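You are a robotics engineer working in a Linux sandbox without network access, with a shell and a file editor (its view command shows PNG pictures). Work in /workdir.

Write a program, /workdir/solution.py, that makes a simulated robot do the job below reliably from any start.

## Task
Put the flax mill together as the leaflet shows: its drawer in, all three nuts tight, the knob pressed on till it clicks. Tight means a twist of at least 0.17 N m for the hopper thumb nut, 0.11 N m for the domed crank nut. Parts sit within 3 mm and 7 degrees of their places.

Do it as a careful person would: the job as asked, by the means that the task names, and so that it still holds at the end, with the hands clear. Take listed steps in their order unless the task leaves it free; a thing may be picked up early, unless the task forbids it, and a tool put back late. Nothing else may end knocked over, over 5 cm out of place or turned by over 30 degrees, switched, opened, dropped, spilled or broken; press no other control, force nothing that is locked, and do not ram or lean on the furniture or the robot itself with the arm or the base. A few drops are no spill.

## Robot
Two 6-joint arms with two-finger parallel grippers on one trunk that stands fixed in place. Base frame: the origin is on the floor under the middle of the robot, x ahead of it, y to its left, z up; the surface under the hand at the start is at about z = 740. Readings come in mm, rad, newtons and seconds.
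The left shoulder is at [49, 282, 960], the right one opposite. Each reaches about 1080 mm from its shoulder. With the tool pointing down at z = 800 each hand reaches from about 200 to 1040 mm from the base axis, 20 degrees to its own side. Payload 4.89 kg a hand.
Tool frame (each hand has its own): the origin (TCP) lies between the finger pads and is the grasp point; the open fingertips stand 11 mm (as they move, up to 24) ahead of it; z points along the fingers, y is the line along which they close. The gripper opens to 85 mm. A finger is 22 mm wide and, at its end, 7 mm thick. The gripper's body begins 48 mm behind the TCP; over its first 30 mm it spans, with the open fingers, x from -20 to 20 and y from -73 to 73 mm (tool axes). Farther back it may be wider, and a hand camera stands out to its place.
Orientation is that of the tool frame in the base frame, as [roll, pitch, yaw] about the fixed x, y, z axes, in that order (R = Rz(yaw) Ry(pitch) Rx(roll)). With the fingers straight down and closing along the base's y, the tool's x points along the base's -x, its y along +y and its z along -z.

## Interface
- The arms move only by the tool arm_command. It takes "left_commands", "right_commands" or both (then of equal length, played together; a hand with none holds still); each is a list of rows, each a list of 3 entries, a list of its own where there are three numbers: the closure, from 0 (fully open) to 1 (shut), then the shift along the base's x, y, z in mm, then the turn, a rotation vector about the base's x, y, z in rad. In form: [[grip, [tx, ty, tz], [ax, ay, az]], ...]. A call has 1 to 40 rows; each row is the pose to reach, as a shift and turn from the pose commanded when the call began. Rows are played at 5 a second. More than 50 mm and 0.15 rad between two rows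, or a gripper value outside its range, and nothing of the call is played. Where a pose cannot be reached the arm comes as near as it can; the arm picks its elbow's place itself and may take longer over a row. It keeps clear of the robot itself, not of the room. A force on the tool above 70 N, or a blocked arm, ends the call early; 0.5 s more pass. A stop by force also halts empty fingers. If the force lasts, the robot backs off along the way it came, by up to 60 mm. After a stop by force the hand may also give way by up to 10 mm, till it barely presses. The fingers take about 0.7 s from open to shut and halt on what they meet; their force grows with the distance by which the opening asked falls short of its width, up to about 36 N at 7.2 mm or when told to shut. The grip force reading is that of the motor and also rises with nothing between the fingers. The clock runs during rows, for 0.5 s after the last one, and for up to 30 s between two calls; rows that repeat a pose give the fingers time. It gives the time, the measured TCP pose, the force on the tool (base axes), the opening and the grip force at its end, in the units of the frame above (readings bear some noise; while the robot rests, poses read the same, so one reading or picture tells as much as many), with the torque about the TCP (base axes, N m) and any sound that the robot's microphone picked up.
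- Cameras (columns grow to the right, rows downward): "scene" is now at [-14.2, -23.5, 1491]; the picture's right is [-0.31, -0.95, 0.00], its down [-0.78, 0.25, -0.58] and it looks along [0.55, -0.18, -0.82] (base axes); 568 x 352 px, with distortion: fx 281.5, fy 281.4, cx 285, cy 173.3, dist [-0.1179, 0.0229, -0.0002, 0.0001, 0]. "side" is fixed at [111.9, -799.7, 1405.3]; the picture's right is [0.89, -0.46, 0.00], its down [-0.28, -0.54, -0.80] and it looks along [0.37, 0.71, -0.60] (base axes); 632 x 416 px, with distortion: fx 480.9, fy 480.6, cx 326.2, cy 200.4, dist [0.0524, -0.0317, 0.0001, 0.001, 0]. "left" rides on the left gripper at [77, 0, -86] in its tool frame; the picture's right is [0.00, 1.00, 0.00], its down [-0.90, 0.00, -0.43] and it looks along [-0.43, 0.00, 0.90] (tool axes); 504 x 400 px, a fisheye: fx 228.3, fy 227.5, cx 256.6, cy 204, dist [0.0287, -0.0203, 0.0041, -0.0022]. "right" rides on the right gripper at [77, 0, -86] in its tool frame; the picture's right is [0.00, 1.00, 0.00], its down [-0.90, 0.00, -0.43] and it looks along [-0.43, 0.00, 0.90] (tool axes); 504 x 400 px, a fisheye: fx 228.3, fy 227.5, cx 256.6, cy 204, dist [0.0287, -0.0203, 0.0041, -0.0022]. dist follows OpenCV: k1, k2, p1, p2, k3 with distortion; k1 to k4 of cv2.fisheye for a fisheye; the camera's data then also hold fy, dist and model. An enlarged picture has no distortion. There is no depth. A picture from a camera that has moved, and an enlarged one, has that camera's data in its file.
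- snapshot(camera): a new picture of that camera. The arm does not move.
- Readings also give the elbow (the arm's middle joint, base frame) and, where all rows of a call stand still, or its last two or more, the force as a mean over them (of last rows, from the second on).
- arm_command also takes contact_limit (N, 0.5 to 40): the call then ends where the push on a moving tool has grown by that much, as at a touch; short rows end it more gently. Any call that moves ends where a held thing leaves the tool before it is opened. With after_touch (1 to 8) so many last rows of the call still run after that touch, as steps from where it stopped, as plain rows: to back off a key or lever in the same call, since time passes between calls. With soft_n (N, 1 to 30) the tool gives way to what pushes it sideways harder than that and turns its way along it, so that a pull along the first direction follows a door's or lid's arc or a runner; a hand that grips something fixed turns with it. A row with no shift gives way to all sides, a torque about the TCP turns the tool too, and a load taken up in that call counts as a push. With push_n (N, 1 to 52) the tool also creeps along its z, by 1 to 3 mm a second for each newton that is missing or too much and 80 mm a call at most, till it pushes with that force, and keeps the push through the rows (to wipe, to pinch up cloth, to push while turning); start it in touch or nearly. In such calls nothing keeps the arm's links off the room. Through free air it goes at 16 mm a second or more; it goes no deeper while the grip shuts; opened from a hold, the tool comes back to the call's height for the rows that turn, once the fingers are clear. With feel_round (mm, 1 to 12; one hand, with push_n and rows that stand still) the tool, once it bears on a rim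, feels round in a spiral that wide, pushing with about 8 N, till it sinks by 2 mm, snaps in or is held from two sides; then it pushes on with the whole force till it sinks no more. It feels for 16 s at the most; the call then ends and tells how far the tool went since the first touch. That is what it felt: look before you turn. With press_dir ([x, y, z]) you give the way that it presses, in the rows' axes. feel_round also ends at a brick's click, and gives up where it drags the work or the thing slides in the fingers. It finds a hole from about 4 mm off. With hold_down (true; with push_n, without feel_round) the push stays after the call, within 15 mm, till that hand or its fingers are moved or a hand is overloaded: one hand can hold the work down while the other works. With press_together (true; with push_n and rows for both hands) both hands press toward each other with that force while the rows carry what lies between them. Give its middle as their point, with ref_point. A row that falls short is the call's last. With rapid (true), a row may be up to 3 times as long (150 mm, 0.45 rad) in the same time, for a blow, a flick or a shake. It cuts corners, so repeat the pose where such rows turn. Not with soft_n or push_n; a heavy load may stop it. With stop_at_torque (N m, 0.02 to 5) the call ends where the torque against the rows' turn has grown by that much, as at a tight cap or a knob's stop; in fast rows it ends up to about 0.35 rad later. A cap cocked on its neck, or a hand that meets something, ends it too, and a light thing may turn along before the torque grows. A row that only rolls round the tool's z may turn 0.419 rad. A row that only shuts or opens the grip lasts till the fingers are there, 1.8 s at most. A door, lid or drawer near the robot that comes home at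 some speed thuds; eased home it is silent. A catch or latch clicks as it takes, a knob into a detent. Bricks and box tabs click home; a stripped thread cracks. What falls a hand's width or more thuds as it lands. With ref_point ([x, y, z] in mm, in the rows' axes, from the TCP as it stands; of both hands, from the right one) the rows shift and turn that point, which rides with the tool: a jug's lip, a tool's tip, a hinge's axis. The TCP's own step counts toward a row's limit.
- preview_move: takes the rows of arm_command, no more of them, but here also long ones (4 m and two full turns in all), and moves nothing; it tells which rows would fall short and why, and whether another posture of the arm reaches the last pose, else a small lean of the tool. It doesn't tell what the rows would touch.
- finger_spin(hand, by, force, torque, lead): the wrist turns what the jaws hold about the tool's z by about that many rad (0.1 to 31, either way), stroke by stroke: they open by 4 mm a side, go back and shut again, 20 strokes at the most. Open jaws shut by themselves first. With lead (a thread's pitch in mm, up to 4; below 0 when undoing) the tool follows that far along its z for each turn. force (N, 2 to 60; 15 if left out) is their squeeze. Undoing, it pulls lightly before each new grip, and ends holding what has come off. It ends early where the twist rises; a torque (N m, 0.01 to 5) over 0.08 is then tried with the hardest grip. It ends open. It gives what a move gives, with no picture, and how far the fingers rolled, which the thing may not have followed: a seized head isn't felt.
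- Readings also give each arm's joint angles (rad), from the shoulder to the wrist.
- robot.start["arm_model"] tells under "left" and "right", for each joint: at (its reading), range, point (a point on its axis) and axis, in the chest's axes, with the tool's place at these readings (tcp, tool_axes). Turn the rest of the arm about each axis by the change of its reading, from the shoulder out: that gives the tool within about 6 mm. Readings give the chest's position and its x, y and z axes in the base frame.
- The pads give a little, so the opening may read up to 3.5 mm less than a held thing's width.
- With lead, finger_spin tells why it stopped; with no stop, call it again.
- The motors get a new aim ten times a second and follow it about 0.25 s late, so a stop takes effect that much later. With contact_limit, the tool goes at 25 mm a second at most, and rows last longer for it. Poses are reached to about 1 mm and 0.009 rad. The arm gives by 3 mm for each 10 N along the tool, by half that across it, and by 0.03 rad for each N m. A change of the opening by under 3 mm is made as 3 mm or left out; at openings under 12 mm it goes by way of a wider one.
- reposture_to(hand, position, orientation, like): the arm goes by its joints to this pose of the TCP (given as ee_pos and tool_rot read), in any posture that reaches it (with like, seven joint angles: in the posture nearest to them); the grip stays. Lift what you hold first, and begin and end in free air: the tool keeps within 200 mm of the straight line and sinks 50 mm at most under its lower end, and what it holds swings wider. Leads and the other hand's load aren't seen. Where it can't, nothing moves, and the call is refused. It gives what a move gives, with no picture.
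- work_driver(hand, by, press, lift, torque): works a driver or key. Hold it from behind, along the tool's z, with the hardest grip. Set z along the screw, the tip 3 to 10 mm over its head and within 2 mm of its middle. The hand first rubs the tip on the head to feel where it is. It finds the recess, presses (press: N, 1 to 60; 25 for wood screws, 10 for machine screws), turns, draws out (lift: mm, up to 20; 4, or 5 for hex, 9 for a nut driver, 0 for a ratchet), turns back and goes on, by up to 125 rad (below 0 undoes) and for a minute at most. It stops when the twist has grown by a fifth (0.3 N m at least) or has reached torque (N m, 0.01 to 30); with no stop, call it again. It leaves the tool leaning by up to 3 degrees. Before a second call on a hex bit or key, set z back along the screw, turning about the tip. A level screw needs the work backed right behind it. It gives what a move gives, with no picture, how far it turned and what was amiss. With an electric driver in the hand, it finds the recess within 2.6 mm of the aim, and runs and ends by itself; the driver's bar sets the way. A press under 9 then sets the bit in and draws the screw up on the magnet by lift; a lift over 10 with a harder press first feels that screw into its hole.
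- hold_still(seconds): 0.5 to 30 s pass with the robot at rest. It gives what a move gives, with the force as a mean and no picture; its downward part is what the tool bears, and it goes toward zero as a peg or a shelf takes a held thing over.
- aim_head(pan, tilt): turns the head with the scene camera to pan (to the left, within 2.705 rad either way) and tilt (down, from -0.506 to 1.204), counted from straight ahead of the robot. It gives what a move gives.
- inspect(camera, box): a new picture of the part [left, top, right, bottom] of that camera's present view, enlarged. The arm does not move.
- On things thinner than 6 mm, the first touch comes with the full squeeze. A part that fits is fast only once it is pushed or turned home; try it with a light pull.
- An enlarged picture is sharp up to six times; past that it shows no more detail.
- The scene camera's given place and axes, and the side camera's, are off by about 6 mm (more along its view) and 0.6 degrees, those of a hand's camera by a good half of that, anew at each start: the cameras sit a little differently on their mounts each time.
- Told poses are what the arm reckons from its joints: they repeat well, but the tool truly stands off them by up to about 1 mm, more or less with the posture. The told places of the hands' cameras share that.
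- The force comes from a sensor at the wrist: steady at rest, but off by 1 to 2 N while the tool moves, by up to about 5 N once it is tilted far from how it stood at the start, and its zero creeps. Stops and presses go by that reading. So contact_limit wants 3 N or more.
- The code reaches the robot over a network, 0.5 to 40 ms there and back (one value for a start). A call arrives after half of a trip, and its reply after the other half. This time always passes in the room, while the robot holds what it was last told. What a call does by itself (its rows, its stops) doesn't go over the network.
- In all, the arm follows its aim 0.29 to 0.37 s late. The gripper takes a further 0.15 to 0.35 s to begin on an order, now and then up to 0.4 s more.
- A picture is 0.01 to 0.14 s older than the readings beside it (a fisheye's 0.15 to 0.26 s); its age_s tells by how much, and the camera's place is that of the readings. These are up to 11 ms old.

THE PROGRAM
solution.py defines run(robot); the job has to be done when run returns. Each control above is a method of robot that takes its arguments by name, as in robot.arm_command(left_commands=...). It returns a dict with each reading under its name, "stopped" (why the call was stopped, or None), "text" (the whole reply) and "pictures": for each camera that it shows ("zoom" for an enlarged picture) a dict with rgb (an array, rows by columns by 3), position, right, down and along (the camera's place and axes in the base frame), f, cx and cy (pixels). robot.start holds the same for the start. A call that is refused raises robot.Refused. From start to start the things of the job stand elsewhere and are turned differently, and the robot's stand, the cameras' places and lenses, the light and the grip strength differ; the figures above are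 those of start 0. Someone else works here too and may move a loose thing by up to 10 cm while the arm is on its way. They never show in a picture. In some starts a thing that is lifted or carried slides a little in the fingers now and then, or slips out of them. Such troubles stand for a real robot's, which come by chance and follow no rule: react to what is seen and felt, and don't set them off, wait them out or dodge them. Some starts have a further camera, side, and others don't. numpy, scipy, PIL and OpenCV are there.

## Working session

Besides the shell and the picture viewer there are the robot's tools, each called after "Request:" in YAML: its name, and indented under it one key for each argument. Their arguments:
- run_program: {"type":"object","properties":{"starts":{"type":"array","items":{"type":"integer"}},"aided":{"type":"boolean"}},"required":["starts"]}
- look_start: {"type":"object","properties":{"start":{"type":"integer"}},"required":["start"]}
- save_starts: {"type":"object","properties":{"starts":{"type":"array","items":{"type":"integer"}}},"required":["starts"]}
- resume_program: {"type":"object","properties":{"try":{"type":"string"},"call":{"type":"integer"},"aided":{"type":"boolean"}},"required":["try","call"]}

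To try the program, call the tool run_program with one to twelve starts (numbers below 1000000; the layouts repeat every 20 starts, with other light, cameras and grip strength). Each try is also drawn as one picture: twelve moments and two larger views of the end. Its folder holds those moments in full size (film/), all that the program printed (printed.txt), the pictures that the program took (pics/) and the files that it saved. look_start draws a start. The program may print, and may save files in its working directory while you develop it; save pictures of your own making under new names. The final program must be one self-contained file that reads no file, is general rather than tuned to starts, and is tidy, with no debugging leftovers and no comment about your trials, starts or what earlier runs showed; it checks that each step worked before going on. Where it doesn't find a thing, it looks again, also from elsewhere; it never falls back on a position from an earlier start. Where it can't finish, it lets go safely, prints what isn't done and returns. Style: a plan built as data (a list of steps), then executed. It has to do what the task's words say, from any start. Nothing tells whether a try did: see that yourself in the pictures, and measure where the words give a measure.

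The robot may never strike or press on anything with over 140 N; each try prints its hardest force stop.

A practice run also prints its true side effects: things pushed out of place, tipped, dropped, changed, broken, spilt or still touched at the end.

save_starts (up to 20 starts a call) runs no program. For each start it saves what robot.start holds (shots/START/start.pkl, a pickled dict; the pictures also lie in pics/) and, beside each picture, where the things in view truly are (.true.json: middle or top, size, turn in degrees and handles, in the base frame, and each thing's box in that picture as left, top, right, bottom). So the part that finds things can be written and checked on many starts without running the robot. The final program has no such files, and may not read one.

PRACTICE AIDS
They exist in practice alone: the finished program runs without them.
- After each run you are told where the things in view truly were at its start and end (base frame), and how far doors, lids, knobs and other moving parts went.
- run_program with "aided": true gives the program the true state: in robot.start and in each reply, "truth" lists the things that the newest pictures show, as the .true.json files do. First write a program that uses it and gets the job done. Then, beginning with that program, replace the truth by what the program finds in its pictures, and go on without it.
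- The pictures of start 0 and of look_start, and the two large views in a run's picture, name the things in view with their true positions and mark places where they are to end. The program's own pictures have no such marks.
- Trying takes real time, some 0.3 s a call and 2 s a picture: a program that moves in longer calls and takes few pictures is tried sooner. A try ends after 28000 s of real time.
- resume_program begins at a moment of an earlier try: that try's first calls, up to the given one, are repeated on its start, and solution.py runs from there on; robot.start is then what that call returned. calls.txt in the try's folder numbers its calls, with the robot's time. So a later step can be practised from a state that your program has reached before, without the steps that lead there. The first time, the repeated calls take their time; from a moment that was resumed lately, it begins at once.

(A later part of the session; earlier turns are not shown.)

View /workdir/runs/045_start1008/film.png

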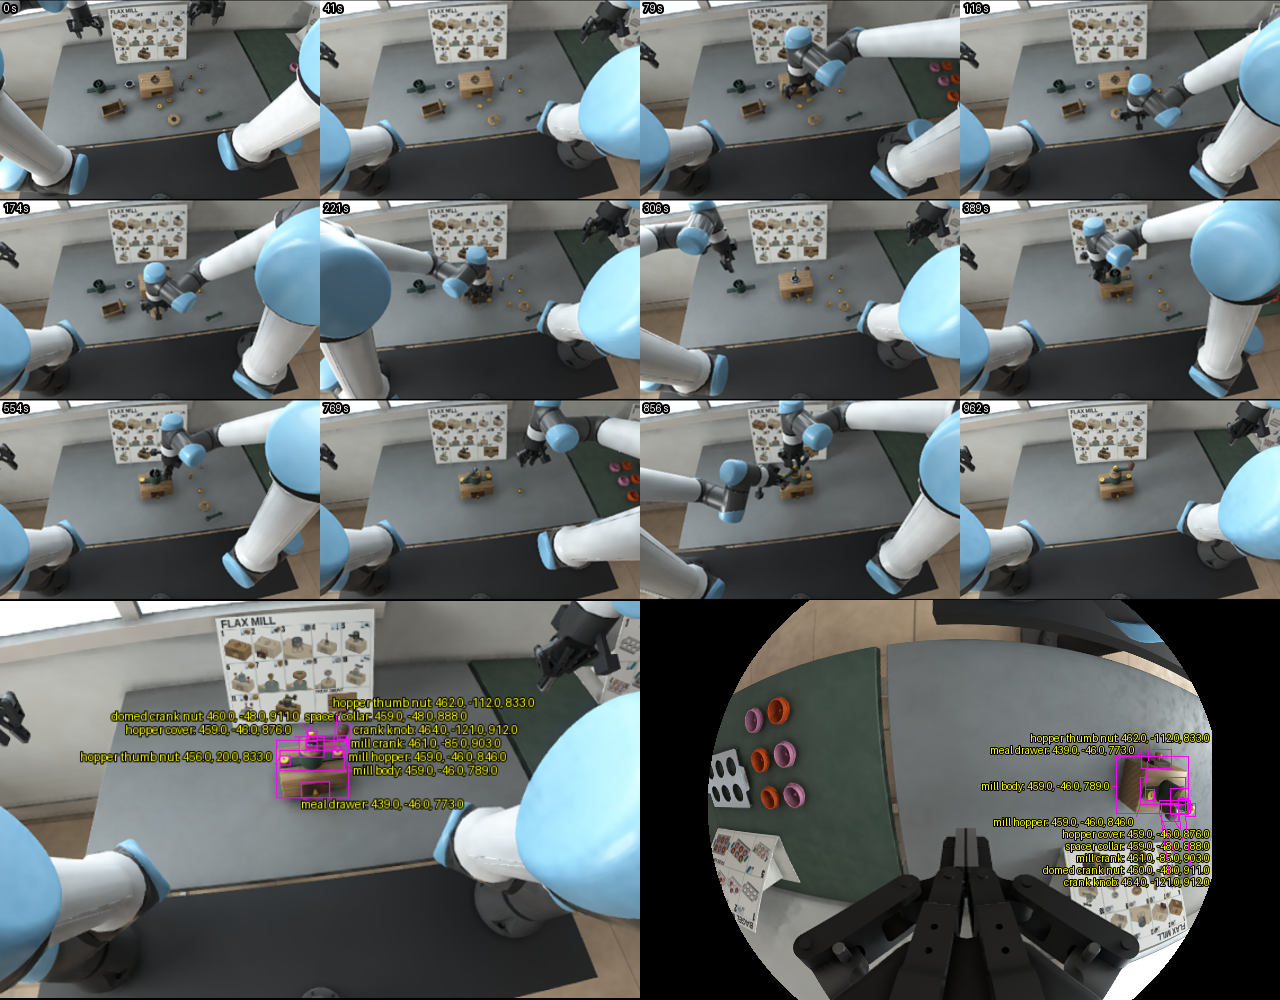

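```bash
cd /workdir; sed -n 1,420p src/d_hand.py
```

```text
# ---------------------------------------------------------------- a hand

class Trouble(Exception):
    """Something went wrong that another attempt may mend."""


def rotation_between(start, end):
    return Rotation.from_matrix(end[:3, :3] @ start[:3, :3].T).as_rotvec()


def between(start, end, share):
    rot = turn(*share * rotation_between(start, end)) @ start
    return pose(start[:3, 3] + share * (end - start)[:3, 3], rot=rot[:3, :3])


def closure_for(opening):
    return 1 - np.clip(opening, 0, 85) / 85


def gripper(tool, opening):
    """The (shape, pose) pairs of the fingers and the wrist."""
    return [(fingers(round(opening)), tool), (WRIST, tool)]


def lowest(bodies):
    return min(apply(frame, shape.points)[:, 2].min() for shape, frame in bodies)


def wrist_point(tool):
    return apply(tool, [0, 0, -242])


class Hand:
    """One arm. Its tool is the pose that it reads, its aim the pose that it was last told.

    Its load's pose is kept in the tool's frame as the hold, and in the camera's as pictured."""

    ROW_SHIFT, ROW_TURN, ROW_ROLL, ROWS = 48.0, 0.145, 0.41, 40
    WRIST_RANGE, WRIST_OFFSET, WRIST_LINK, LOWER_ARM, UPPER_ARM = 2.95, 134.0, 100.0, 391.0, 423.0
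    NEAREST, NEAREST_TO_OTHER, REACH = 268.0, 340.0, 860.0
    GIVE = 0.1  # mm for each newton, where the hand yields to a push from the side

    def __init__(self, robot, side):
        self.robot, self.side, self.sign = robot, side, 1 if side == 'left' else -1
        self.base = np.array(robot.start['arm_model'][side]['point'][0][:2], float)
        self.shoulder = np.r_[self.base, robot.start['chest position'][2]]
        self.lens = robot.start['pictures'][side]
        self.camera = Camera()
        self.load, self.hold, self.load_width, self.closure = None, None, 0.0, 0.0
        self.pictured, self.pictured_score, self.heard = None, 0.0, ''
        self.read(robot.start)
        self.aim, self.tare = self.tool, self.force

    def read(self, reply):
        def reading(name):
            return np.array(reply[f'{self.side}_{name}'], float)

        self.tool = pose(reading('ee_pos'), rot=Rotation.from_euler('xyz', reading('tool_rot')).as_matrix())
        self.opening, self.force, self.torque = float(reading('opening')), reading('ft_force'), reading('torque')
        self.stopped = reply['stopped']
        self.heard += str(reply.get('heard') or '')

    def strain(self, place):
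        """How awkward it is to have the wrist over a place; over REACH if too far, too high or too near a shoulder."""
        own, other = norm(place[:2] - self.base), norm(place[:2] - self.base * [1, -1])
        stretch = max(place[2] - self.shoulder[2], 180) ** 2 / 1500 - 22
        return max(own + stretch, self.REACH + 6 * max(self.NEAREST - own, self.NEAREST_TO_OTHER - other))

    def heading(self, tool):
        """The bearing of the plane in which the arm stands for a pose."""
        x, y = wrist_point(tool)[:2] - self.base
        return np.arctan2(y, x) + self.sign * np.arcsin(min(self.WRIST_OFFSET / np.hypot(x, y), 1))

    def wrist(self, tool):
        """How far the last joint stands from the middle of its range, anticlockwise from above."""
        x, y, _ = np.cross(turn(z=self.heading(tool))[:3, 1], tool[:3, 2]) @ tool[:3, :3]
        return np.arctan2(y, x)

    def can_turn_to(self, tool):
        return abs(self.wrist(tool)) < self.WRIST_RANGE

    def can_work_at(self, tool):
        return self.can_turn_to(tool) and self.strain(wrist_point(tool)) <= self.REACH

    def limbs(self, tool, opening):
        """The (shape, pose) pairs of the fingers, the wrist and the forearm for a tool pose."""
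        plane = turn(z=self.heading(tool))
        link = self.WRIST_LINK * unit(np.cross(plane[:3, 1], tool[:3, 2]))
        joint = wrist_point(tool) + link + self.sign * self.WRIST_OFFSET * plane[:3, 1]
        ray, a, b = self.shoulder - joint, self.LOWER_ARM, self.UPPER_ARM
        bend = np.arccos(min((ray @ ray + a * a - b * b) / (2 * norm(ray) * a), 1))
        forearm = shift(*joint) @ plane @ turn(y=np.arcsin(unit(ray)[2]) + bend) @ turn(x=pi * (self.sign < 0))
        return gripper(tool, opening) + [(FOREARM, forearm)]

    def carrying(self, tool):
        return [(self.load.shape, tool @ self.hold)] if self.load else []

    def bodies(self, tool):
        return self.limbs(tool, self.opening) + self.carrying(tool)

    def hiders(self, tool, with_load=True):
        """What of the hand and its load stands in its camera's view."""
        return gripper(tool, self.opening)[:1] + self.carrying(tool) * with_load

    def lifted(self, tool, height):
        """A pose raised, if need be, till all of the hand and its load is over a height."""
        return shift(z=max(0, height - lowest(self.bodies(tool)))) @ tool

    def way(self, start, end):
        """Poses a row apart along a straight line, the wrist turning within its range."""
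        swing = self.wrist(end) - self.wrist(start) + wrap(self.heading(end) - self.heading(start))
        swing += wrap(yaw_of(end) - yaw_of(start) - swing)
        unswung = turn_about(end, -swing)
        angle = abs(swing) + norm(rotation_between(start, unswung))
        n = int(max(norm((end - start)[:3, 3]) / self.ROW_SHIFT, angle / self.ROW_TURN)) + 1
        return [turn_about(between(start, unswung, share), share * swing) for share in np.arange(1, n + 1) / n]

    def commands(self, rows):
        """Rows as the robot takes them, their turns running on past a half turn without a jump."""
        commands, last = [], np.zeros(3)
        for closure, tool in rows:
            short = rotation_between(self.aim, tool)
            last = min(short, short - 2 * pi * unit(short), key=lambda v: norm(v - last))
            commands.append([float(closure), (tool - self.aim)[:3, 3].tolist(), last.tolist()])
        return {f'{self.side}_commands': commands}

    def reaches(self, *poses):
        """Whether the arm could go through the poses; it does not move."""
        ways = [self.way(start, end) for start, end in zip([self.aim, *poses], poses)]
        rows = [(self.closure, tool) for way in ways for tool in way[::-4][::-1]]
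        return 'short' not in self.robot.preview_move(**self.commands(rows))['text']

    def play(self, rows, **options):
        """Plays (closure, pose) rows until they end or are stopped; tells whether they were stopped."""
        for k in range(0, len(rows), self.ROWS):
            batch = rows[k:k + self.ROWS]
            self.read(self.robot.arm_command(**self.commands(batch), **options))
            self.closure, goal = batch[-1]
            if self.stopped or 'push_n' in options:
                self.aim = self.tool
                break
            in_touch = norm(self.force) > 5
            astray = norm((goal - self.tool)[:3, 3]) > 4 + 0.3 * norm(self.force)
            self.aim = between(goal, self.tool, 1 if astray else 0 if in_touch else 0.3)
        if self.load:
            self.load.frame = self.tool @ self.hold
        return bool(self.stopped)

    def is_at(self, tool):
        return norm((tool - self.tool)[:3, 3]) < 4 and norm(rotation_between(self.tool, tool)) < 0.05

    def move(self, *poses, opening=None, rest=0, **options):
        """Goes through the poses; tells whether a limit among the options stopped the hand."""
        if not self.reaches(*poses):
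            raise Trouble(f'the way is out of the {self.side} arm\'s reach')
        path = []
        for start, end in zip([self.aim, *poses], poses):
            path += path[-1:] * 2 + self.way(start, end)
        closure = self.closure if opening is None else closure_for(opening)
        stopped = self.play([(closure, tool) for tool in path + path[-1:] * rest], **options)
        if not (options or stopped or self.is_at(poses[-1])):
            stopped = self.play([(closure, tool) for tool in self.way(self.aim, poses[-1])])
        if self.load and self.opening < self.load_width - 3:
            lost, self.load = self.load, None
            if not lost.fitted:
                lost.lose()
            raise Trouble(f'the {lost.kind} has left the fingers')
        if not options and (stopped or not self.is_at(poses[-1])):
            raise Trouble(f'the {self.side} hand did not get there: {self.stopped or "out of reach"}')
        return stopped

    def rise(self, height, **options):
        return self.move(shift(z=height) @ self.aim, **options)

    def feels_caught(self, force):
        """Lifts the load slowly, too little to draw it off a pin; tells whether that takes more than a force."""
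        rows = [(self.closure, shift(z=min(z, 10)) @ self.aim) for z in range(1, 19)]
        return self.play(rows, contact_limit=force + 3.5) or (self.tare - self.force)[2] > force

    def open(self, opening):
        self.load = None
        self.play([(closure_for(opening), self.aim)])

    def pictures(self, boxes, with_load=True):
        shots = [self.robot.inspect(camera=self.side, box=[int(b) for b in box])['pictures']['zoom'] for box in boxes]
        return View(self.camera, shots, self.hiders(self.tool, with_load))

    def look(self, centre, radius, with_load=True):
        """An enlarged view of what lies within a radius of a point."""
        x, y, z = apply(inv(self.tool @ LENS @ self.camera.mount), centre)
        f, size = self.lens['f'], np.array(self.lens['rgb'].shape[1::-1])
        half = np.clip(f * np.arctan(radius / norm([x, y, z])), 42, 150)
        pixel = f * np.arctan2(np.hypot(x, y), z) * unit(np.array([x, y])) + [self.lens['cx'], self.lens['cy']]
        pixel = np.clip(pixel, half, size - half)
        return self.pictures([np.r_[pixel - half, pixel + half]], with_load)
```

```bash
cd /workdir; ls runs/045_start1008/pics | grep png | head -70 | tr '\n' ' '; ls runs/045_start1008/film; sed -n 420,700p src/d_hand.py | head -5; wc -l src/*.py
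```

```text
000_left.png 000_right.png 000_scene.png 000_side.png 005_zoom.png 006_zoom.png 007_zoom.png 008_zoom.png 009_zoom.png 011_zoom.png 012_zoom.png 013_zoom.png 018_zoom.png 019_zoom.png 021_zoom.png 022_zoom.png 023_zoom.png 024_zoom.png 025_zoom.png 026_zoom.png 032_zoom.png 036_zoom.png 039_zoom.png 043_zoom.png 049_zoom.png 052_zoom.png 056_zoom.png 060_zoom.png 064_zoom.png 068_zoom.png 088_zoom.png 092_zoom.png 116_zoom.png 117_zoom.png 118_zoom.png 119_zoom.png 120_zoom.png 121_zoom.png 122_zoom.png 123_zoom.png 128_zoom.png 129_zoom.png 130_zoom.png 131_zoom.png 132_zoom.png 133_zoom.png 134_zoom.png 135_zoom.png 141_zoom.png 145_zoom.png 149_zoom.png 152_zoom.png 175_zoom.png 179_zoom.png 183_zoom.png 187_zoom.png 192_zoom.png 210_zoom.png 214_zoom.png 218_zoom.png 223_zoom.png 226_zoom.png 229_zoom.png 244_zoom.png 251_zoom.png 255_zoom.png 259_zoom.png 262_zoom.png 266_zoom.png 272_zoom.png 00_0s.png
01_41s.png
02_79s.png
03_116s.png
04_174s.png
05_221s.png
06_306s.png
07_389s.png
08_554s.png
09_769s.png
10_856s.png
11_962s.png
   243 src/a_geometry.py
   231 src/b_parts.py
   310 src/c_vision.py
   197 src/d_hand.py
   514 src/e_bench.py
   601 src/f_job.py
  2096 total
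```

```bash
cd /workdir; cat src/e_bench.py
```

```text
# ---------------------------------------------------------------- finding, fetching and carrying

FOUND, SEEN = 0.2, 0.25
FINE = (0.8, 0.5, 0.4, 0.3)
STEEPEST = 0.9  # how far a hand may lean to turn a fallen part over


def opening_for(width):
    return max(width + 14, 26)


def is_off_table(tool, width, margin):
    tips, wrist = (lowest([body]) - TABLE for body in gripper(tool, width))
    return tips > margin and wrist > 6


def upward(shape, hold):
    """What of a held part is to point up next: its z, or its -y if it is not round and is held along its z."""
    return np.array([0, -1, 0] if abs(hold[1, 2]) > 0.9 and shape.period == 2 * pi else [0, 0, 1])


def resting(shape, hold, width):
    """The tool pose that has a held shape on or just over the table at the origin, as upright as the hand can."""
    x, y, z = hold[:3, :3] @ upward(shape, hold)
    for pitch in np.linspace(np.clip(np.arctan2(x, -z), -STEEPEST, STEEPEST) * (abs(y) < 0.9), 0, 14):
        tool = DOWN @ turn(y=pitch)
        tool = shift(*-apply(tool @ hold, shape.middle)[:2], TABLE - lowest([(shape, tool @ hold)])) @ tool
        if is_off_table(tool, width, -5):
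            break
    return shift(z=max(0, TABLE + 1 - lowest(gripper(tool, width)))) @ tool


def pinches(thing):
    """The ways to close the fingers on a thing as it lies: merit, tool pose and the width there."""
    pitches = STEEPEST * np.r_[0, np.outer([0.3, 0.55, 0.72, 0.87, 1], [1, -1]).ravel()]
    for point, width, lines in PINCHES[thing.kind]:
        lines = lines @ thing.frame[:3, :3].T
        level = lines[abs(lines[:, 2]) < min(abs(lines[:, 2]).min() + 0.1, 0.7)]
        for (x, y, z), pitch, depth, aside in product(level, pitches, (6, 3, 0.5), (0, -4, 4, -7, 7)):
            tool = pose(apply(thing.frame, point), np.arctan2(-x, y)) @ turn(x=np.arcsin(z)) @ DOWN @ turn(y=pitch)
            tool = tool @ shift(aside, 0, depth - fingertip(width))
            if is_off_table(tool, width, 1.2):
                hold = inv(tool) @ thing.frame
                rest = resting(thing.shape, hold, width)
                left = rest @ hold
                askew = tilt_of(left) + np.arccos(np.clip(left[2, :3] @ upward(thing.shape, hold), -1, 1))
                drop = lowest([(thing.shape, left)]) - TABLE
                leaning = tilt_of(tool @ DOWN) ** 2 + tilt_of(rest @ DOWN) ** 2
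                yield 0.1 * depth - 2 / depth - 0.15 * abs(aside) - 0.25 * drop - 2 * leaning - 7 * askew, tool, width


class Bench:
    """The two hands and what is known of the things on the table."""

    TILES = [(u, v, u + 140, v + 140) for u in (126, 246) for v in (0, 120)]
    INNER, OUTER = [(520, 240), (660, 150)], [(720, 430), (420, 430)]

    def __init__(self, robot):
        self.hands = [Hand(robot, 'left'), Hand(robot, 'right')]
        self.things = {kind: Thing(kind) for kind in SHAPES}
        self.things['second thumb nut'] = Thing('thumb nut')
        self.leaflet, self.body = self.things['leaflet'], self.things['body']
        self.body.fitted = True
        self.survey, self.missed, self.refusal = None, [], robot.Refused

    def bodies(self, *but):
        """The (shape, pose) pairs of the things that stand in a known place."""
        but = [*but, *(hand.load for hand in self.hands)]
        return [(t.shape, t.frame) for t in self.things.values() if t.frame is not None and t not in but]

    def leaflet_bodies(self):
        return self.bodies(*self.loose(), *self.fitted())

    def loose(self):
        held = [hand.load for hand in self.hands]
        return [t for t in self.things.values() if not t.fitted and t is not self.leaflet and t not in held]

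    def fitted(self):
        return [t for t in self.things.values() if t.fitted]

    def mill(self):
        """The shape of the body with all that is on it so far, in the body's frame."""
        fitted = self.fitted()
        if len(fitted) == 1:
            return self.body.shape
        return joined([(t.shape, inv(self.body.frame) @ t.frame) for t in fitted])

    def mill_is_at(self, frame):
        change = frame @ inv(self.body.frame)
        for thing in self.fitted():
            thing.frame = change @ thing.frame

    def other(self, hand):
        return self.hands[hand is self.hands[0]]

    def hand_for(self, *places):
        return min(self.hands, key=lambda hand: max(hand.strain(p) for p in places))

    def taker(self, thing, *places):
        """The hand that is to handle a thing at some places."""
        return self.hand_for(*places)

    # ---- moving

    def over_loose(self):
        """A height that clears the loose parts wherever they are."""
        return TABLE + 18 + max([25] + [t.shape.high[2] for t in self.loose()])

    def over_all(self):
        return max([self.over_loose()] + [t.top + 15 for t in self.fitted() if t.frame is not None])

    def above(self, hand, tool):
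        return hand.lifted(tool, self.over_all())

    def route(self, hand, goal):
        """The corners of a way up, across and down to a goal. A load stays low while the way is free."""
        def across(start, end, height):
            ends = hand.lifted(start, height), hand.lifted(end, height)
            lack = max(0, height - min(lowest(hand.bodies(tool)) for tool in hand.way(*ends)))
            return [shift(z=lack) @ tool for tool in (ends[0], *hand.way(*ends))]

        def is_free(tool, obstacles, margin):
            return clearance(hand.bodies(tool), obstacles, margin) >= margin

        corners = [hand.aim]
        if hand.load:
            way = across(hand.aim, shift(z=TABLE - goal[2, 3]) @ goal, self.over_loose())
            free = list(takewhile(lambda tool: is_free(tool, self.bodies(*self.loose()), 25), way))
            corners += free[:1] + free[-1:]
        if apart(corners[-1], goal) > 1 or norm(rotation_between(corners[-1], goal)) > 0.02:
            for extra in range(0, 241, 30):
                way = [shift(z=extra) @ tool for tool in across(corners[-1], goal, self.over_all())]
                if all(is_free(tool, self.leaflet_bodies(), 10) for tool in way[1:-1]):
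                    break
            corners += [way[0], way[-1]]
        return [b for a, b in zip(corners, corners[1:]) if min(norm(b - a), norm(b - goal)) > 0.5] + [goal]

    def travel(self, hand, goal, opening=None, rest=2):
        hand.move(*self.route(hand, goal), opening=opening, rest=rest)

    def upright_over(self, hand, tool):
        """The pose high over a tool pose's wrist in which the fingers point straight down."""
        return self.cleared(hand, self.above(hand, pose([*wrist_point(tool)[:2], tool[2, 3]], yaw_of(tool)) @ DOWN))

    def come_up(self, hand):
        self.travel(hand, self.upright_over(hand, hand.aim), rest=0)

    def first_reached(self, hand, options):
        """The first of a few options, each led by a tool pose, that the arm can get to and away from, or None."""
        for option in islice(options, 12):
            way_out = [shift(z=55) @ tool for tool in (self.above(hand, option[0]), self.upright_over(hand, option[0]))]
            if hand.reaches(*self.route(hand, option[0]), *way_out):
                return option
        return None

    def park(self, hand):
        place = pose([400, 500 * hand.sign, TABLE + 350]) @ DOWN
        if apart(hand.tool, place) > 20:
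            self.travel(hand, place, rest=0)

    def use(self, hand):
        self.park(self.other(hand))
        return hand

    # ---- surveying

    def overlook(self, stations):
        """Views of the table by each hand from each station, the right hand's being mirrored."""
        views = []
        for x, y in stations:
            for hand in sorted(self.hands, key=lambda hand: hand.sign * hand.tool[1, 3]):
                station = pose([x, y * hand.sign, TABLE + 450]) @ DOWN
                lifted = self.workable(hand, shift(z=(station - hand.aim)[2, 3] * 0.6) @ hand.aim)
                hand.move(lifted, station, opening=85, rest=2)
            views += [hand.pictures(self.TILES) for hand in self.hands]
        for view in views:
            chart = Chart(view, view.eye[:2] - [120, 220], view.eye[:2] + [220, 220], TABLE, 4)
            view.camera.cast = view.camera.cast + np.median(chart.hues[chart.known], 0)
        return views

    def find_mill(self, views):
        self.survey = Survey(views)
        score, frame = match(views, self.leaflet.shape, shift(700, 0, TABLE), 250, 0.45, finest=2.5)
        self.leaflet.frame = frame if score > 0.15 else None
        taken = self.leaflet_bodies()
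        if self.body.frame is None:
            spots = self.survey.spots(self.body.shape, taken, 2)
            score, frame = best_of([self.survey.test(self.body, spot, taken) for spot in spots])
            self.body.frame = frame if score > FOUND else None
        else:
            score, frame = match(views, self.mill(), self.body.frame, 12, 0.1, taken=taken, finest=1.0)
            if score < SEEN:
                score, frame = match(views, self.mill(), self.body.frame, 120, 1.5, taken=taken, finest=1.0)
            if score > FOUND:
                self.mill_is_at(frame)
        return score > FOUND

    def find_among(self, things, spots):
        """Shares some spots out among things. A spot where a close look missed a thing counts for less."""
        def merit(thing, score, frame):
            place = apply(frame, thing.shape.middle)
            return score * 0.6 ** sum(kind == thing.kind and norm(place - p) < 20 for kind, p in self.missed)

        tried, places = [], []
        for spot in spots:
            found = [self.survey.test(thing, spot, self.bodies()) for thing in things]
            place = np.mean([apply(frame, thing.shape.middle) for thing, (_, frame) in zip(things, found)], 0)
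            if len(things) == 1 or all(norm(place - other) > 15 for other in places):
                tried.append(found)
                places.append(place)
        merits = np.array([[merit(thing, *pair) for thing, pair in zip(things, found)] for found in tried])
        for j, k in zip(*linear_sum_assignment(merits.reshape(len(tried), len(things)), maximize=True)):
            things[k].frame = tried[j][k][1] if tried[j][k][0] > FOUND else None

    def find_parts(self):
        """Finds the loose parts that are not where they were known to be, the large ones first."""
        for thing in self.loose():
            if thing.frame is not None:
                views, others = self.survey.nearest(thing.middle), self.bodies(thing)
                if match(views, thing.shape, thing.frame, 4, 0.05, others)[0] < SEEN:
                    thing.frame = None
        missing = [t for t in self.loose() if t.frame is None]
        for thing in missing:
            if thing.kind not in BRASS:
                most = 2 if thing.shape.radius > 40 else 12
                self.find_among([thing], self.survey.spots(thing.shape, self.bodies(), most))
        brass = [t for t in missing if t.kind in BRASS]
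        if brass:
            self.find_among(brass, self.survey.spots(SHAPES['bush'], self.bodies(), 2 * len(brass) + 1))
        return [t for t in missing if t.frame is None]

    def look_round(self, views):
        """Finds where everything is; if something is missing, looks from further out, and for fallen parts."""
        def missing(views):
            return self.find_parts() if self.find_mill(views) else [self.body]

        lost = missing(views)
        for thing in lost:
            thing.fallen = not thing.fitted
        if lost:
            missing(views[:2 * len(self.INNER)] + self.overlook(self.OUTER))

    def miss(self, thing, what=None):
        """The trouble with a thing that is not as it was thought to be; a loose one has to be found anew."""
        if not thing.fitted:
            self.missed.append((thing.kind, thing.middle))
            thing.lose()
        return Trouble(what or f'the {thing.kind} is not where it was')

    def set_up_camera(self, hand):
        """Calibrates a hand's camera on the body; gives how much like the slot each long side looks."""
        self.use(hand)
        frame, views = self.body.frame, []
        sides = [frame @ pose([0, 0, 135], yaw) @ shift(-60) @ DOWN for yaw in (-pi / 2, pi / 2)]
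        sides = [s if hand.can_turn_to(s) else turn_about(s, -0.3 * np.sign(hand.wrist(s))) for s in sides]
        sides.sort(key=lambda tool: abs(hand.wrist(tool)))
        high = [pose(frame[:3, 3] + [20, y * hand.sign, 330]) @ DOWN for y in (110, -70)]
        for tool in high + sides:
            self.travel(hand, self.cleared(hand, tool), opening=85)
            views.append(hand.look(apply(frame, [0, 0, 70]), 115))
        frame = calibrate(views, self.body.shape, frame)
        if min(scan([view], self.body.shape, [frame], 0, 0.7)[0] for view in views) < 0.3:
            hand.camera.mount = np.eye(4)
            raise Trouble('the body does not look the same from all sides')
        self.body.frame = frame
        return np.array([match(views[2:], SLOT, frame @ turn(z=yaw), 0.5, 0, [(self.body.shape, frame)], finest=0.7)[0]
                         for yaw in (0, pi)])

    def workable(self, hand, tool):
        """A pose drawn toward the middle of the table till the arm can stand there."""
        while hand.strain(wrist_point(tool)) > hand.REACH:
            tool = shift(*10 * unit([600, 0] - tool[:2, 3])) @ tool
        return tool

    def cleared(self, hand, tool):
        """A workable pose, raised till the hand is well clear of everything."""
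        tool = self.workable(hand, tool)
        while clearance(hand.bodies(tool) + gripper(tool, 85), self.bodies()) < 10:
            tool = self.workable(hand, shift(z=15) @ tool)
        return tool

    # ---- looking closely

    def vantage(self, hand, thing, eyes=()):
        """A pose with a good view of a thing, from another side than the eyes had."""
        def merit(tool):
            ray = (tool @ LENS)[:3, 3] - thing.middle
            seen = visible(apply(thing.frame, thing.shape.points[::7]), thing.middle + ray, self.bodies(thing))
            news = sum(min(norm(unit(ray) - unit(eye - thing.middle)), 0.6) for eye in eyes)
            return 10 * seen.mean() + 8 * news - norm(ray) / 50 - 0.3 * abs(hand.wrist(tool) - hand.wrist(hand.tool))

        tools = [self.workable(hand, pose(thing.middle, k * pi / 6) @ DOWN) for k in range(12)]
        tools = [self.cleared(hand, hand.lifted(t, self.over_loose() + 25)) for t in tools if hand.can_turn_to(t)]
        ahead = [t for t in tools if apply(inv(t), thing.middle)[0] > -40] or tools
        return max(ahead, key=merit)

    def examine(self, thing):
        """Looks at a loose thing from two sides, to tell just where and which way up it lies."""
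        hand = self.use(min(self.hands, key=lambda hand: norm(thing.middle[:2] - hand.base)))
        size, others, views, found = norm(thing.shape.high - thing.shape.low) / 2, self.bodies(thing), [], []
        reach = 16 + 0.6 * size * thing.fallen
        for _ in range(2):
            self.travel(hand, self.vantage(hand, thing, [view.eye for view in views]), 85)
            views.append(hand.look(thing.middle, size + reach))
        step = max(0.3, size / 50)
        for (shape, laid), yaw in product(thing.postures, (0, pi)):
            frame = pose([*thing.middle[:2], TABLE], yaw) @ shift(*-shape.middle[:2])
            frame = match(views, shape, frame, reach, pi / 2, others, others)[1]
            level = refine(views, shape, frame, (2, 2, 0, 0, 0, 0.1 * bool(shape.period)), FINE, others) @ laid
            leaning = refine(views, thing.shape, level, (3, 3, 3, 0.3, 0.3, 0.1), (3, 3, 2, 2, 1.5, 1) + FINE, others,
                             shift(*apply(level, thing.shape.middle)))
            for frame, weight in ((level, 1), (leaning, 0.75)):
                scores = [scan([view], thing.shape, [frame], 0, step, others, others)[0] for view in views]
                as_thought = 1 + 0.15 * frame[:2, 2] @ thing.frame[:2, 2]
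                found.append((weight * as_thought * np.sqrt(np.prod(scores)), frame))
        score, frame = best_of(found)
        if score < FOUND:
            raise self.miss(thing)
        thing.frame = frame
        thing.fallen = not thing.upright

    def sight(self, hand, thing, reach):
        """Measures where an upright thing stands, and makes sure that it is what it was taken for."""
        shape, others = thing.shape, self.bodies(thing)
        view = hand.look(thing.middle, max(shape.radius, shape.high[2] * 0.35) + reach + 4)
        swing = pi if shape.radius < 40 and reach > 5 else max(0.02 * reach, 6 / shape.radius * (shape.radius < 40))
        score, frame = match([view], shape, thing.frame, reach, swing, others)
        if thing.kind in BRASS and reach > 5:
            def merit(other):
                fit = match([view], other.shape, frame, 5, 0, others)[0]
                return fit * len(view.edges(other.shape, frame, others)[0]) ** 0.12

            truly = max([thing] + [t for t in self.loose() if t.kind in BRASS and t.kind != thing.kind], key=merit)
            if truly is not thing and match([view], truly.shape, frame, 5, 0, others)[0] > SEEN:
                thing.frame, truly.frame = truly.frame, frame
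                thing.fallen, truly.fallen = truly.fallen, False
                return False
        if score < SEEN:
            raise self.miss(thing)
        if thing.kind == 'ring':
            angles = np.arange(0, pi, 0.05) if reach > 5 else [yaw_of(thing.frame) - yaw_of(frame)]
            turns = [turn_about(frame, angle) for angle in angles]
            frame = scan([view], Shape(*RING_LUGS), turns, 0, 0.3, [*others, (Shape(*RING_WALL), frame)])[1]
        thing.frame = refine([view], shape, frame, (2, 2, 0, 0, 0, 0.1 * bool(shape.period)), FINE, others)
        return True

    def sight_mill(self, hand):
        """Measures where the mill stands; gives the view."""
        mill, frame = self.mill(), self.body.frame
        others = self.bodies(*self.fitted())
        view = hand.look(apply(frame, [0, 0, 0.4 * mill.high[2] + 50]), 95)
        score, frame = best_of([match([view], mill, frame, reach, reach / 160, others, finest=0.6) for reach in (1, 8)])
        if score < FOUND:
            raise Trouble('the mill is not where it was')
        self.mill_is_at(refine([view], mill, frame, (2, 2, 0, 0, 0, 0.03), (1.2, 0.8, 0.6), others))
        return view

    def look_at_load(self, hand):
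        shape = hand.load.shape
        return hand.look(hand.load.middle, max(shape.radius, shape.high[2] * 0.4) + 12, with_load=False)

    def note_hold(self, hand, view, frame):
        hand.load.frame, hand.hold, hand.pictured = frame, inv(hand.tool) @ frame, inv(view.frame) @ frame

    def sight_load(self, hand):
        """Measures how the load sits in the fingers now; it may have slid or swung between the pads."""
        shape, view = hand.load.shape, self.look_at_load(hand)
        before, step = view.frame @ hand.pictured, max(0.3, shape.radius / 120)
        pads = hand.tool @ shift(z=fingertip(hand.opening) - 5)
        frame = refine([view], shape, before, (0.3, 0.4, 0.3, 0.002, 0.01, 0.003), FINE, pivot=pads)
        score = scan([view], shape, [frame], 0, step)[0]
        if score < 0.8 * hand.pictured_score:
            slides = [pads @ shift(z=z) @ turn(y=a) @ inv(pads) @ before
                      for z in range(-2, 13) for a in np.arange(-0.5, 0.51, 0.0625)]
            slid = scan([view], shape, slides, max(1.2, shape.radius / 8), 2 * step)[1]
            slid = refine([view], shape, slid, (1, 0.7, 2, 0.002, 0.1, 0.01), (1.5, 1) + FINE, pivot=pads)
            slid_score = scan([view], shape, [slid], 0, step)[0]
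            if slid_score > 1.25 * score:
                frame, score = slid, slid_score
        if score > 0.5 * hand.pictured_score:
            self.note_hold(hand, view, frame)
        if score <= 0.5 * hand.pictured_score or tilt_of(DOWN @ hand.hold) > 0.25:
            raise Trouble(f'the {hand.load.kind} sits askew in the fingers')

    # ---- taking and leaving

    def grasp_for(self, hand, thing, merit=lambda hold: 0):
        """The tool pose and the opening with which an upright thing is best taken from above, or None.

        Merit rates the thing's pose in the tool frame for what is to be done with it."""
        grip, others = GRIPS[thing.kind], self.bodies(thing)
        points, options = apply(thing.frame, thing.shape.points[::7]), []
        for tool in grip.tools():
            hold, tool = inv(tool), thing.frame @ tool
            if hand.can_work_at(tool):
                for opening in (opening_for(grip.width), grip.width + 8)[thing is self.body:]:
                    gap = clearance(hand.limbs(tool, opening), others, 8)
                    if gap > 5:
                        break
                if gap > 1.5:
                    in_view = visible(points, (tool @ LENS)[:3, 3], others).mean()
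                    effort = abs(hand.wrist(tool) - hand.wrist(hand.tool)) + abs(hand.wrist(tool))
                    options.append((gap + 0.3 * opening + 8 * in_view - 0.5 * effort + merit(hold), tool, opening))
        options.sort(key=lambda option: -option[0])
        return self.first_reached(hand, (option[1:] for option in options if np.isfinite(option[0])))

    def pick(self, hand, thing, merit):
        """Takes an upright thing from above, after two looks; tells whether it could be taken so."""
        for reach in (16, 5):
            grasp = self.grasp_for(hand, thing, merit)
            if not grasp:
                self.move_aside(thing)
                return False
            tool, opening = grasp
            hover = shift(z=thing.top + 8 - tool[2, 3] + fingertip(opening)) @ tool
            far = self.cleared(hand, self.above(hand, hover) @ shift(-20))
            self.travel(hand, far if reach > 5 else hover, opening)
            if not self.sight(hand, thing, reach):
                return False
        if not thing.shape.period:
            thing.frame = pose(thing.frame[:3, 3], yaw_of(hand.tool))
        grip = GRIPS[thing.kind]
        self.grab(hand, thing, min((thing.frame @ t for t in grip.tools()), key=lambda t: norm((t - tool)[:3, :3])))
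        shape, view, others = thing.shape, self.look_at_load(hand), self.bodies()
        frame = match([view], shape, thing.frame, 3, 0.3 if shape.radius < 20 else 0.04, others)[1]
        frame = refine([view], shape, frame, (2, 2, 0, 0, 0, 0.05 * bool(shape.period)), FINE, others)
        self.note_hold(hand, view, frame)
        hand.pictured_score = scan([view], shape, [frame], 0, max(0.3, shape.radius / 120), others)[0]
        return True

    def grab(self, hand, thing, tool, width=None, slack=3.5):
        """Comes straight down to a tool pose and shuts the fingers on a thing."""
        width = width or GRIPS[thing.kind].width
        over = shift(z=max(0, hand.aim[2, 3] - tool[2, 3] - 4)) @ tool
        if hand.move(over, tool, contact_limit=5, rest=4) and hand.tool[2, 3] > tool[2, 3] + 2.5:
            raise self.miss(thing, f'the fingers met something on the way down to the {thing.kind}')
        hand.tare = hand.force
        hand.open(0)
        if not -slack < hand.opening - width < slack:
            hand.open(opening_for(max(width, hand.opening)))
            raise self.miss(thing, f'the fingers did not close on the {thing.kind}')
        hand.load, hand.load_width, hand.hold = thing, hand.opening, inv(hand.tool) @ thing.frame

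    def release(self, hand, spare=10):
        hand.open(max(hand.opening + spare, 20))

    def keep_clear(self):
        """The (shape, pose) pairs of the room that loose things must stay out of."""
        return []

    def move_aside(self, thing):
        """Takes a thing however it can be had, and puts it down in the open, as upright as can be.

        A fallen thing that turns out to stand upright is left where it is."""
        was_fallen = thing.fallen
        self.examine(thing)
        if was_fallen and not thing.fallen:
            return
        ways = sorted(pinches(thing), key=lambda way: -way[0])
        hands = sorted(self.hands, key=lambda hand: norm(thing.middle[:2] - hand.base))
        for margin, hand in product((5, 1.5), hands):
            roomy = ((tool, width) for merit, tool, width in ways if (margin < 5 or merit > ways[0][0] - 4)
                     and hand.can_work_at(tool) and self.has_room(hand, thing, tool, width, margin))
            way = self.first_reached(self.use(hand), roomy)
            if way:
                tool, width = way
                self.travel(hand, shift(z=thing.top + 30 - tool[2, 3]) @ tool, opening_for(width))
                self.grab(hand, thing, tool, width, 5)
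                return self.put_down(hand)
        raise self.miss(thing, f'there is no room for the fingers at the {thing.kind}')

    def has_room(self, hand, thing, tool, width, margin):
        """Whether fingers can come down round a thing, and close on it at nothing but the width meant."""
        return (all(clearance(gripper(tool, w), [(thing.shape, thing.frame)], 1) > 0.5
                    for w in (width + 3, opening_for(width)))
                and clearance(hand.limbs(tool, opening_for(width)), self.bodies(thing), margin) >= margin)

    def free_spots(self, hand):
        """Tool poses that have the load on the bare table where it can be had again, the nearest first."""
        def awkwardness(tool):
            return abs(abs(hand.wrist(tool)) - pi / 2) + 0.2 * abs(hand.wrist(tool) - hand.wrist(hand.tool))

        def is_free(tool):
            return hand.can_work_at(tool) and clearance(hand.limbs(tool, hand.opening + 14), self.bodies()) > 10

        thing, rest = hand.load, resting(hand.load.shape, hand.hold, hand.opening)
        upright = tilt_of(rest @ hand.hold) < 0.1
        r = thing.shape.radius + (25 if upright else 50)
        places = np.array([(x, y, TABLE) for x in range(280, 760, 20) for y in range(-500, 501, 20)], float)
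        places = sorted(places[self.survey.from_edge(places) > r + 30], key=lambda p: norm(p[:2] - thing.middle[:2]))
        obstacles = self.bodies() + self.keep_clear()
        for flare in [0] if upright else [1.3, 0.6, 0]:
            corners = (r, 0), (r, 40), (max(r, 55), 41), (max(r, 70), 140)
            halo = Shape(Lathe('', [(radius + flare * z, z) for radius, z in corners]))
            for place in places:
                taker = self.taker(thing, place, self.body.middle)
                handy = max(taker.strain(place), hand.strain(place)) < hand.REACH - 150
                if handy and clearance([(halo, shift(*place))], obstacles, 3) > 2:
                    tools = sorted((pose([*place[:2], 0], k * pi / 4) @ rest for k in range(8)), key=awkwardness)
                    yield from islice(filter(is_free, tools), 3)

    def put_down(self, hand):
        spot = self.first_reached(hand, zip(self.free_spots(hand)))
        if not spot:
            raise Trouble(f'there is no room to put the {hand.load.kind} down')
        tool = spot[0]
        self.travel(hand, shift(z=16) @ tool, rest=0)
        hand.move(shift(z=-10) @ tool, contact_limit=4)
        thing = hand.load
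        self.release(hand, 14)
        thing.settle()
        self.come_up(hand)
```

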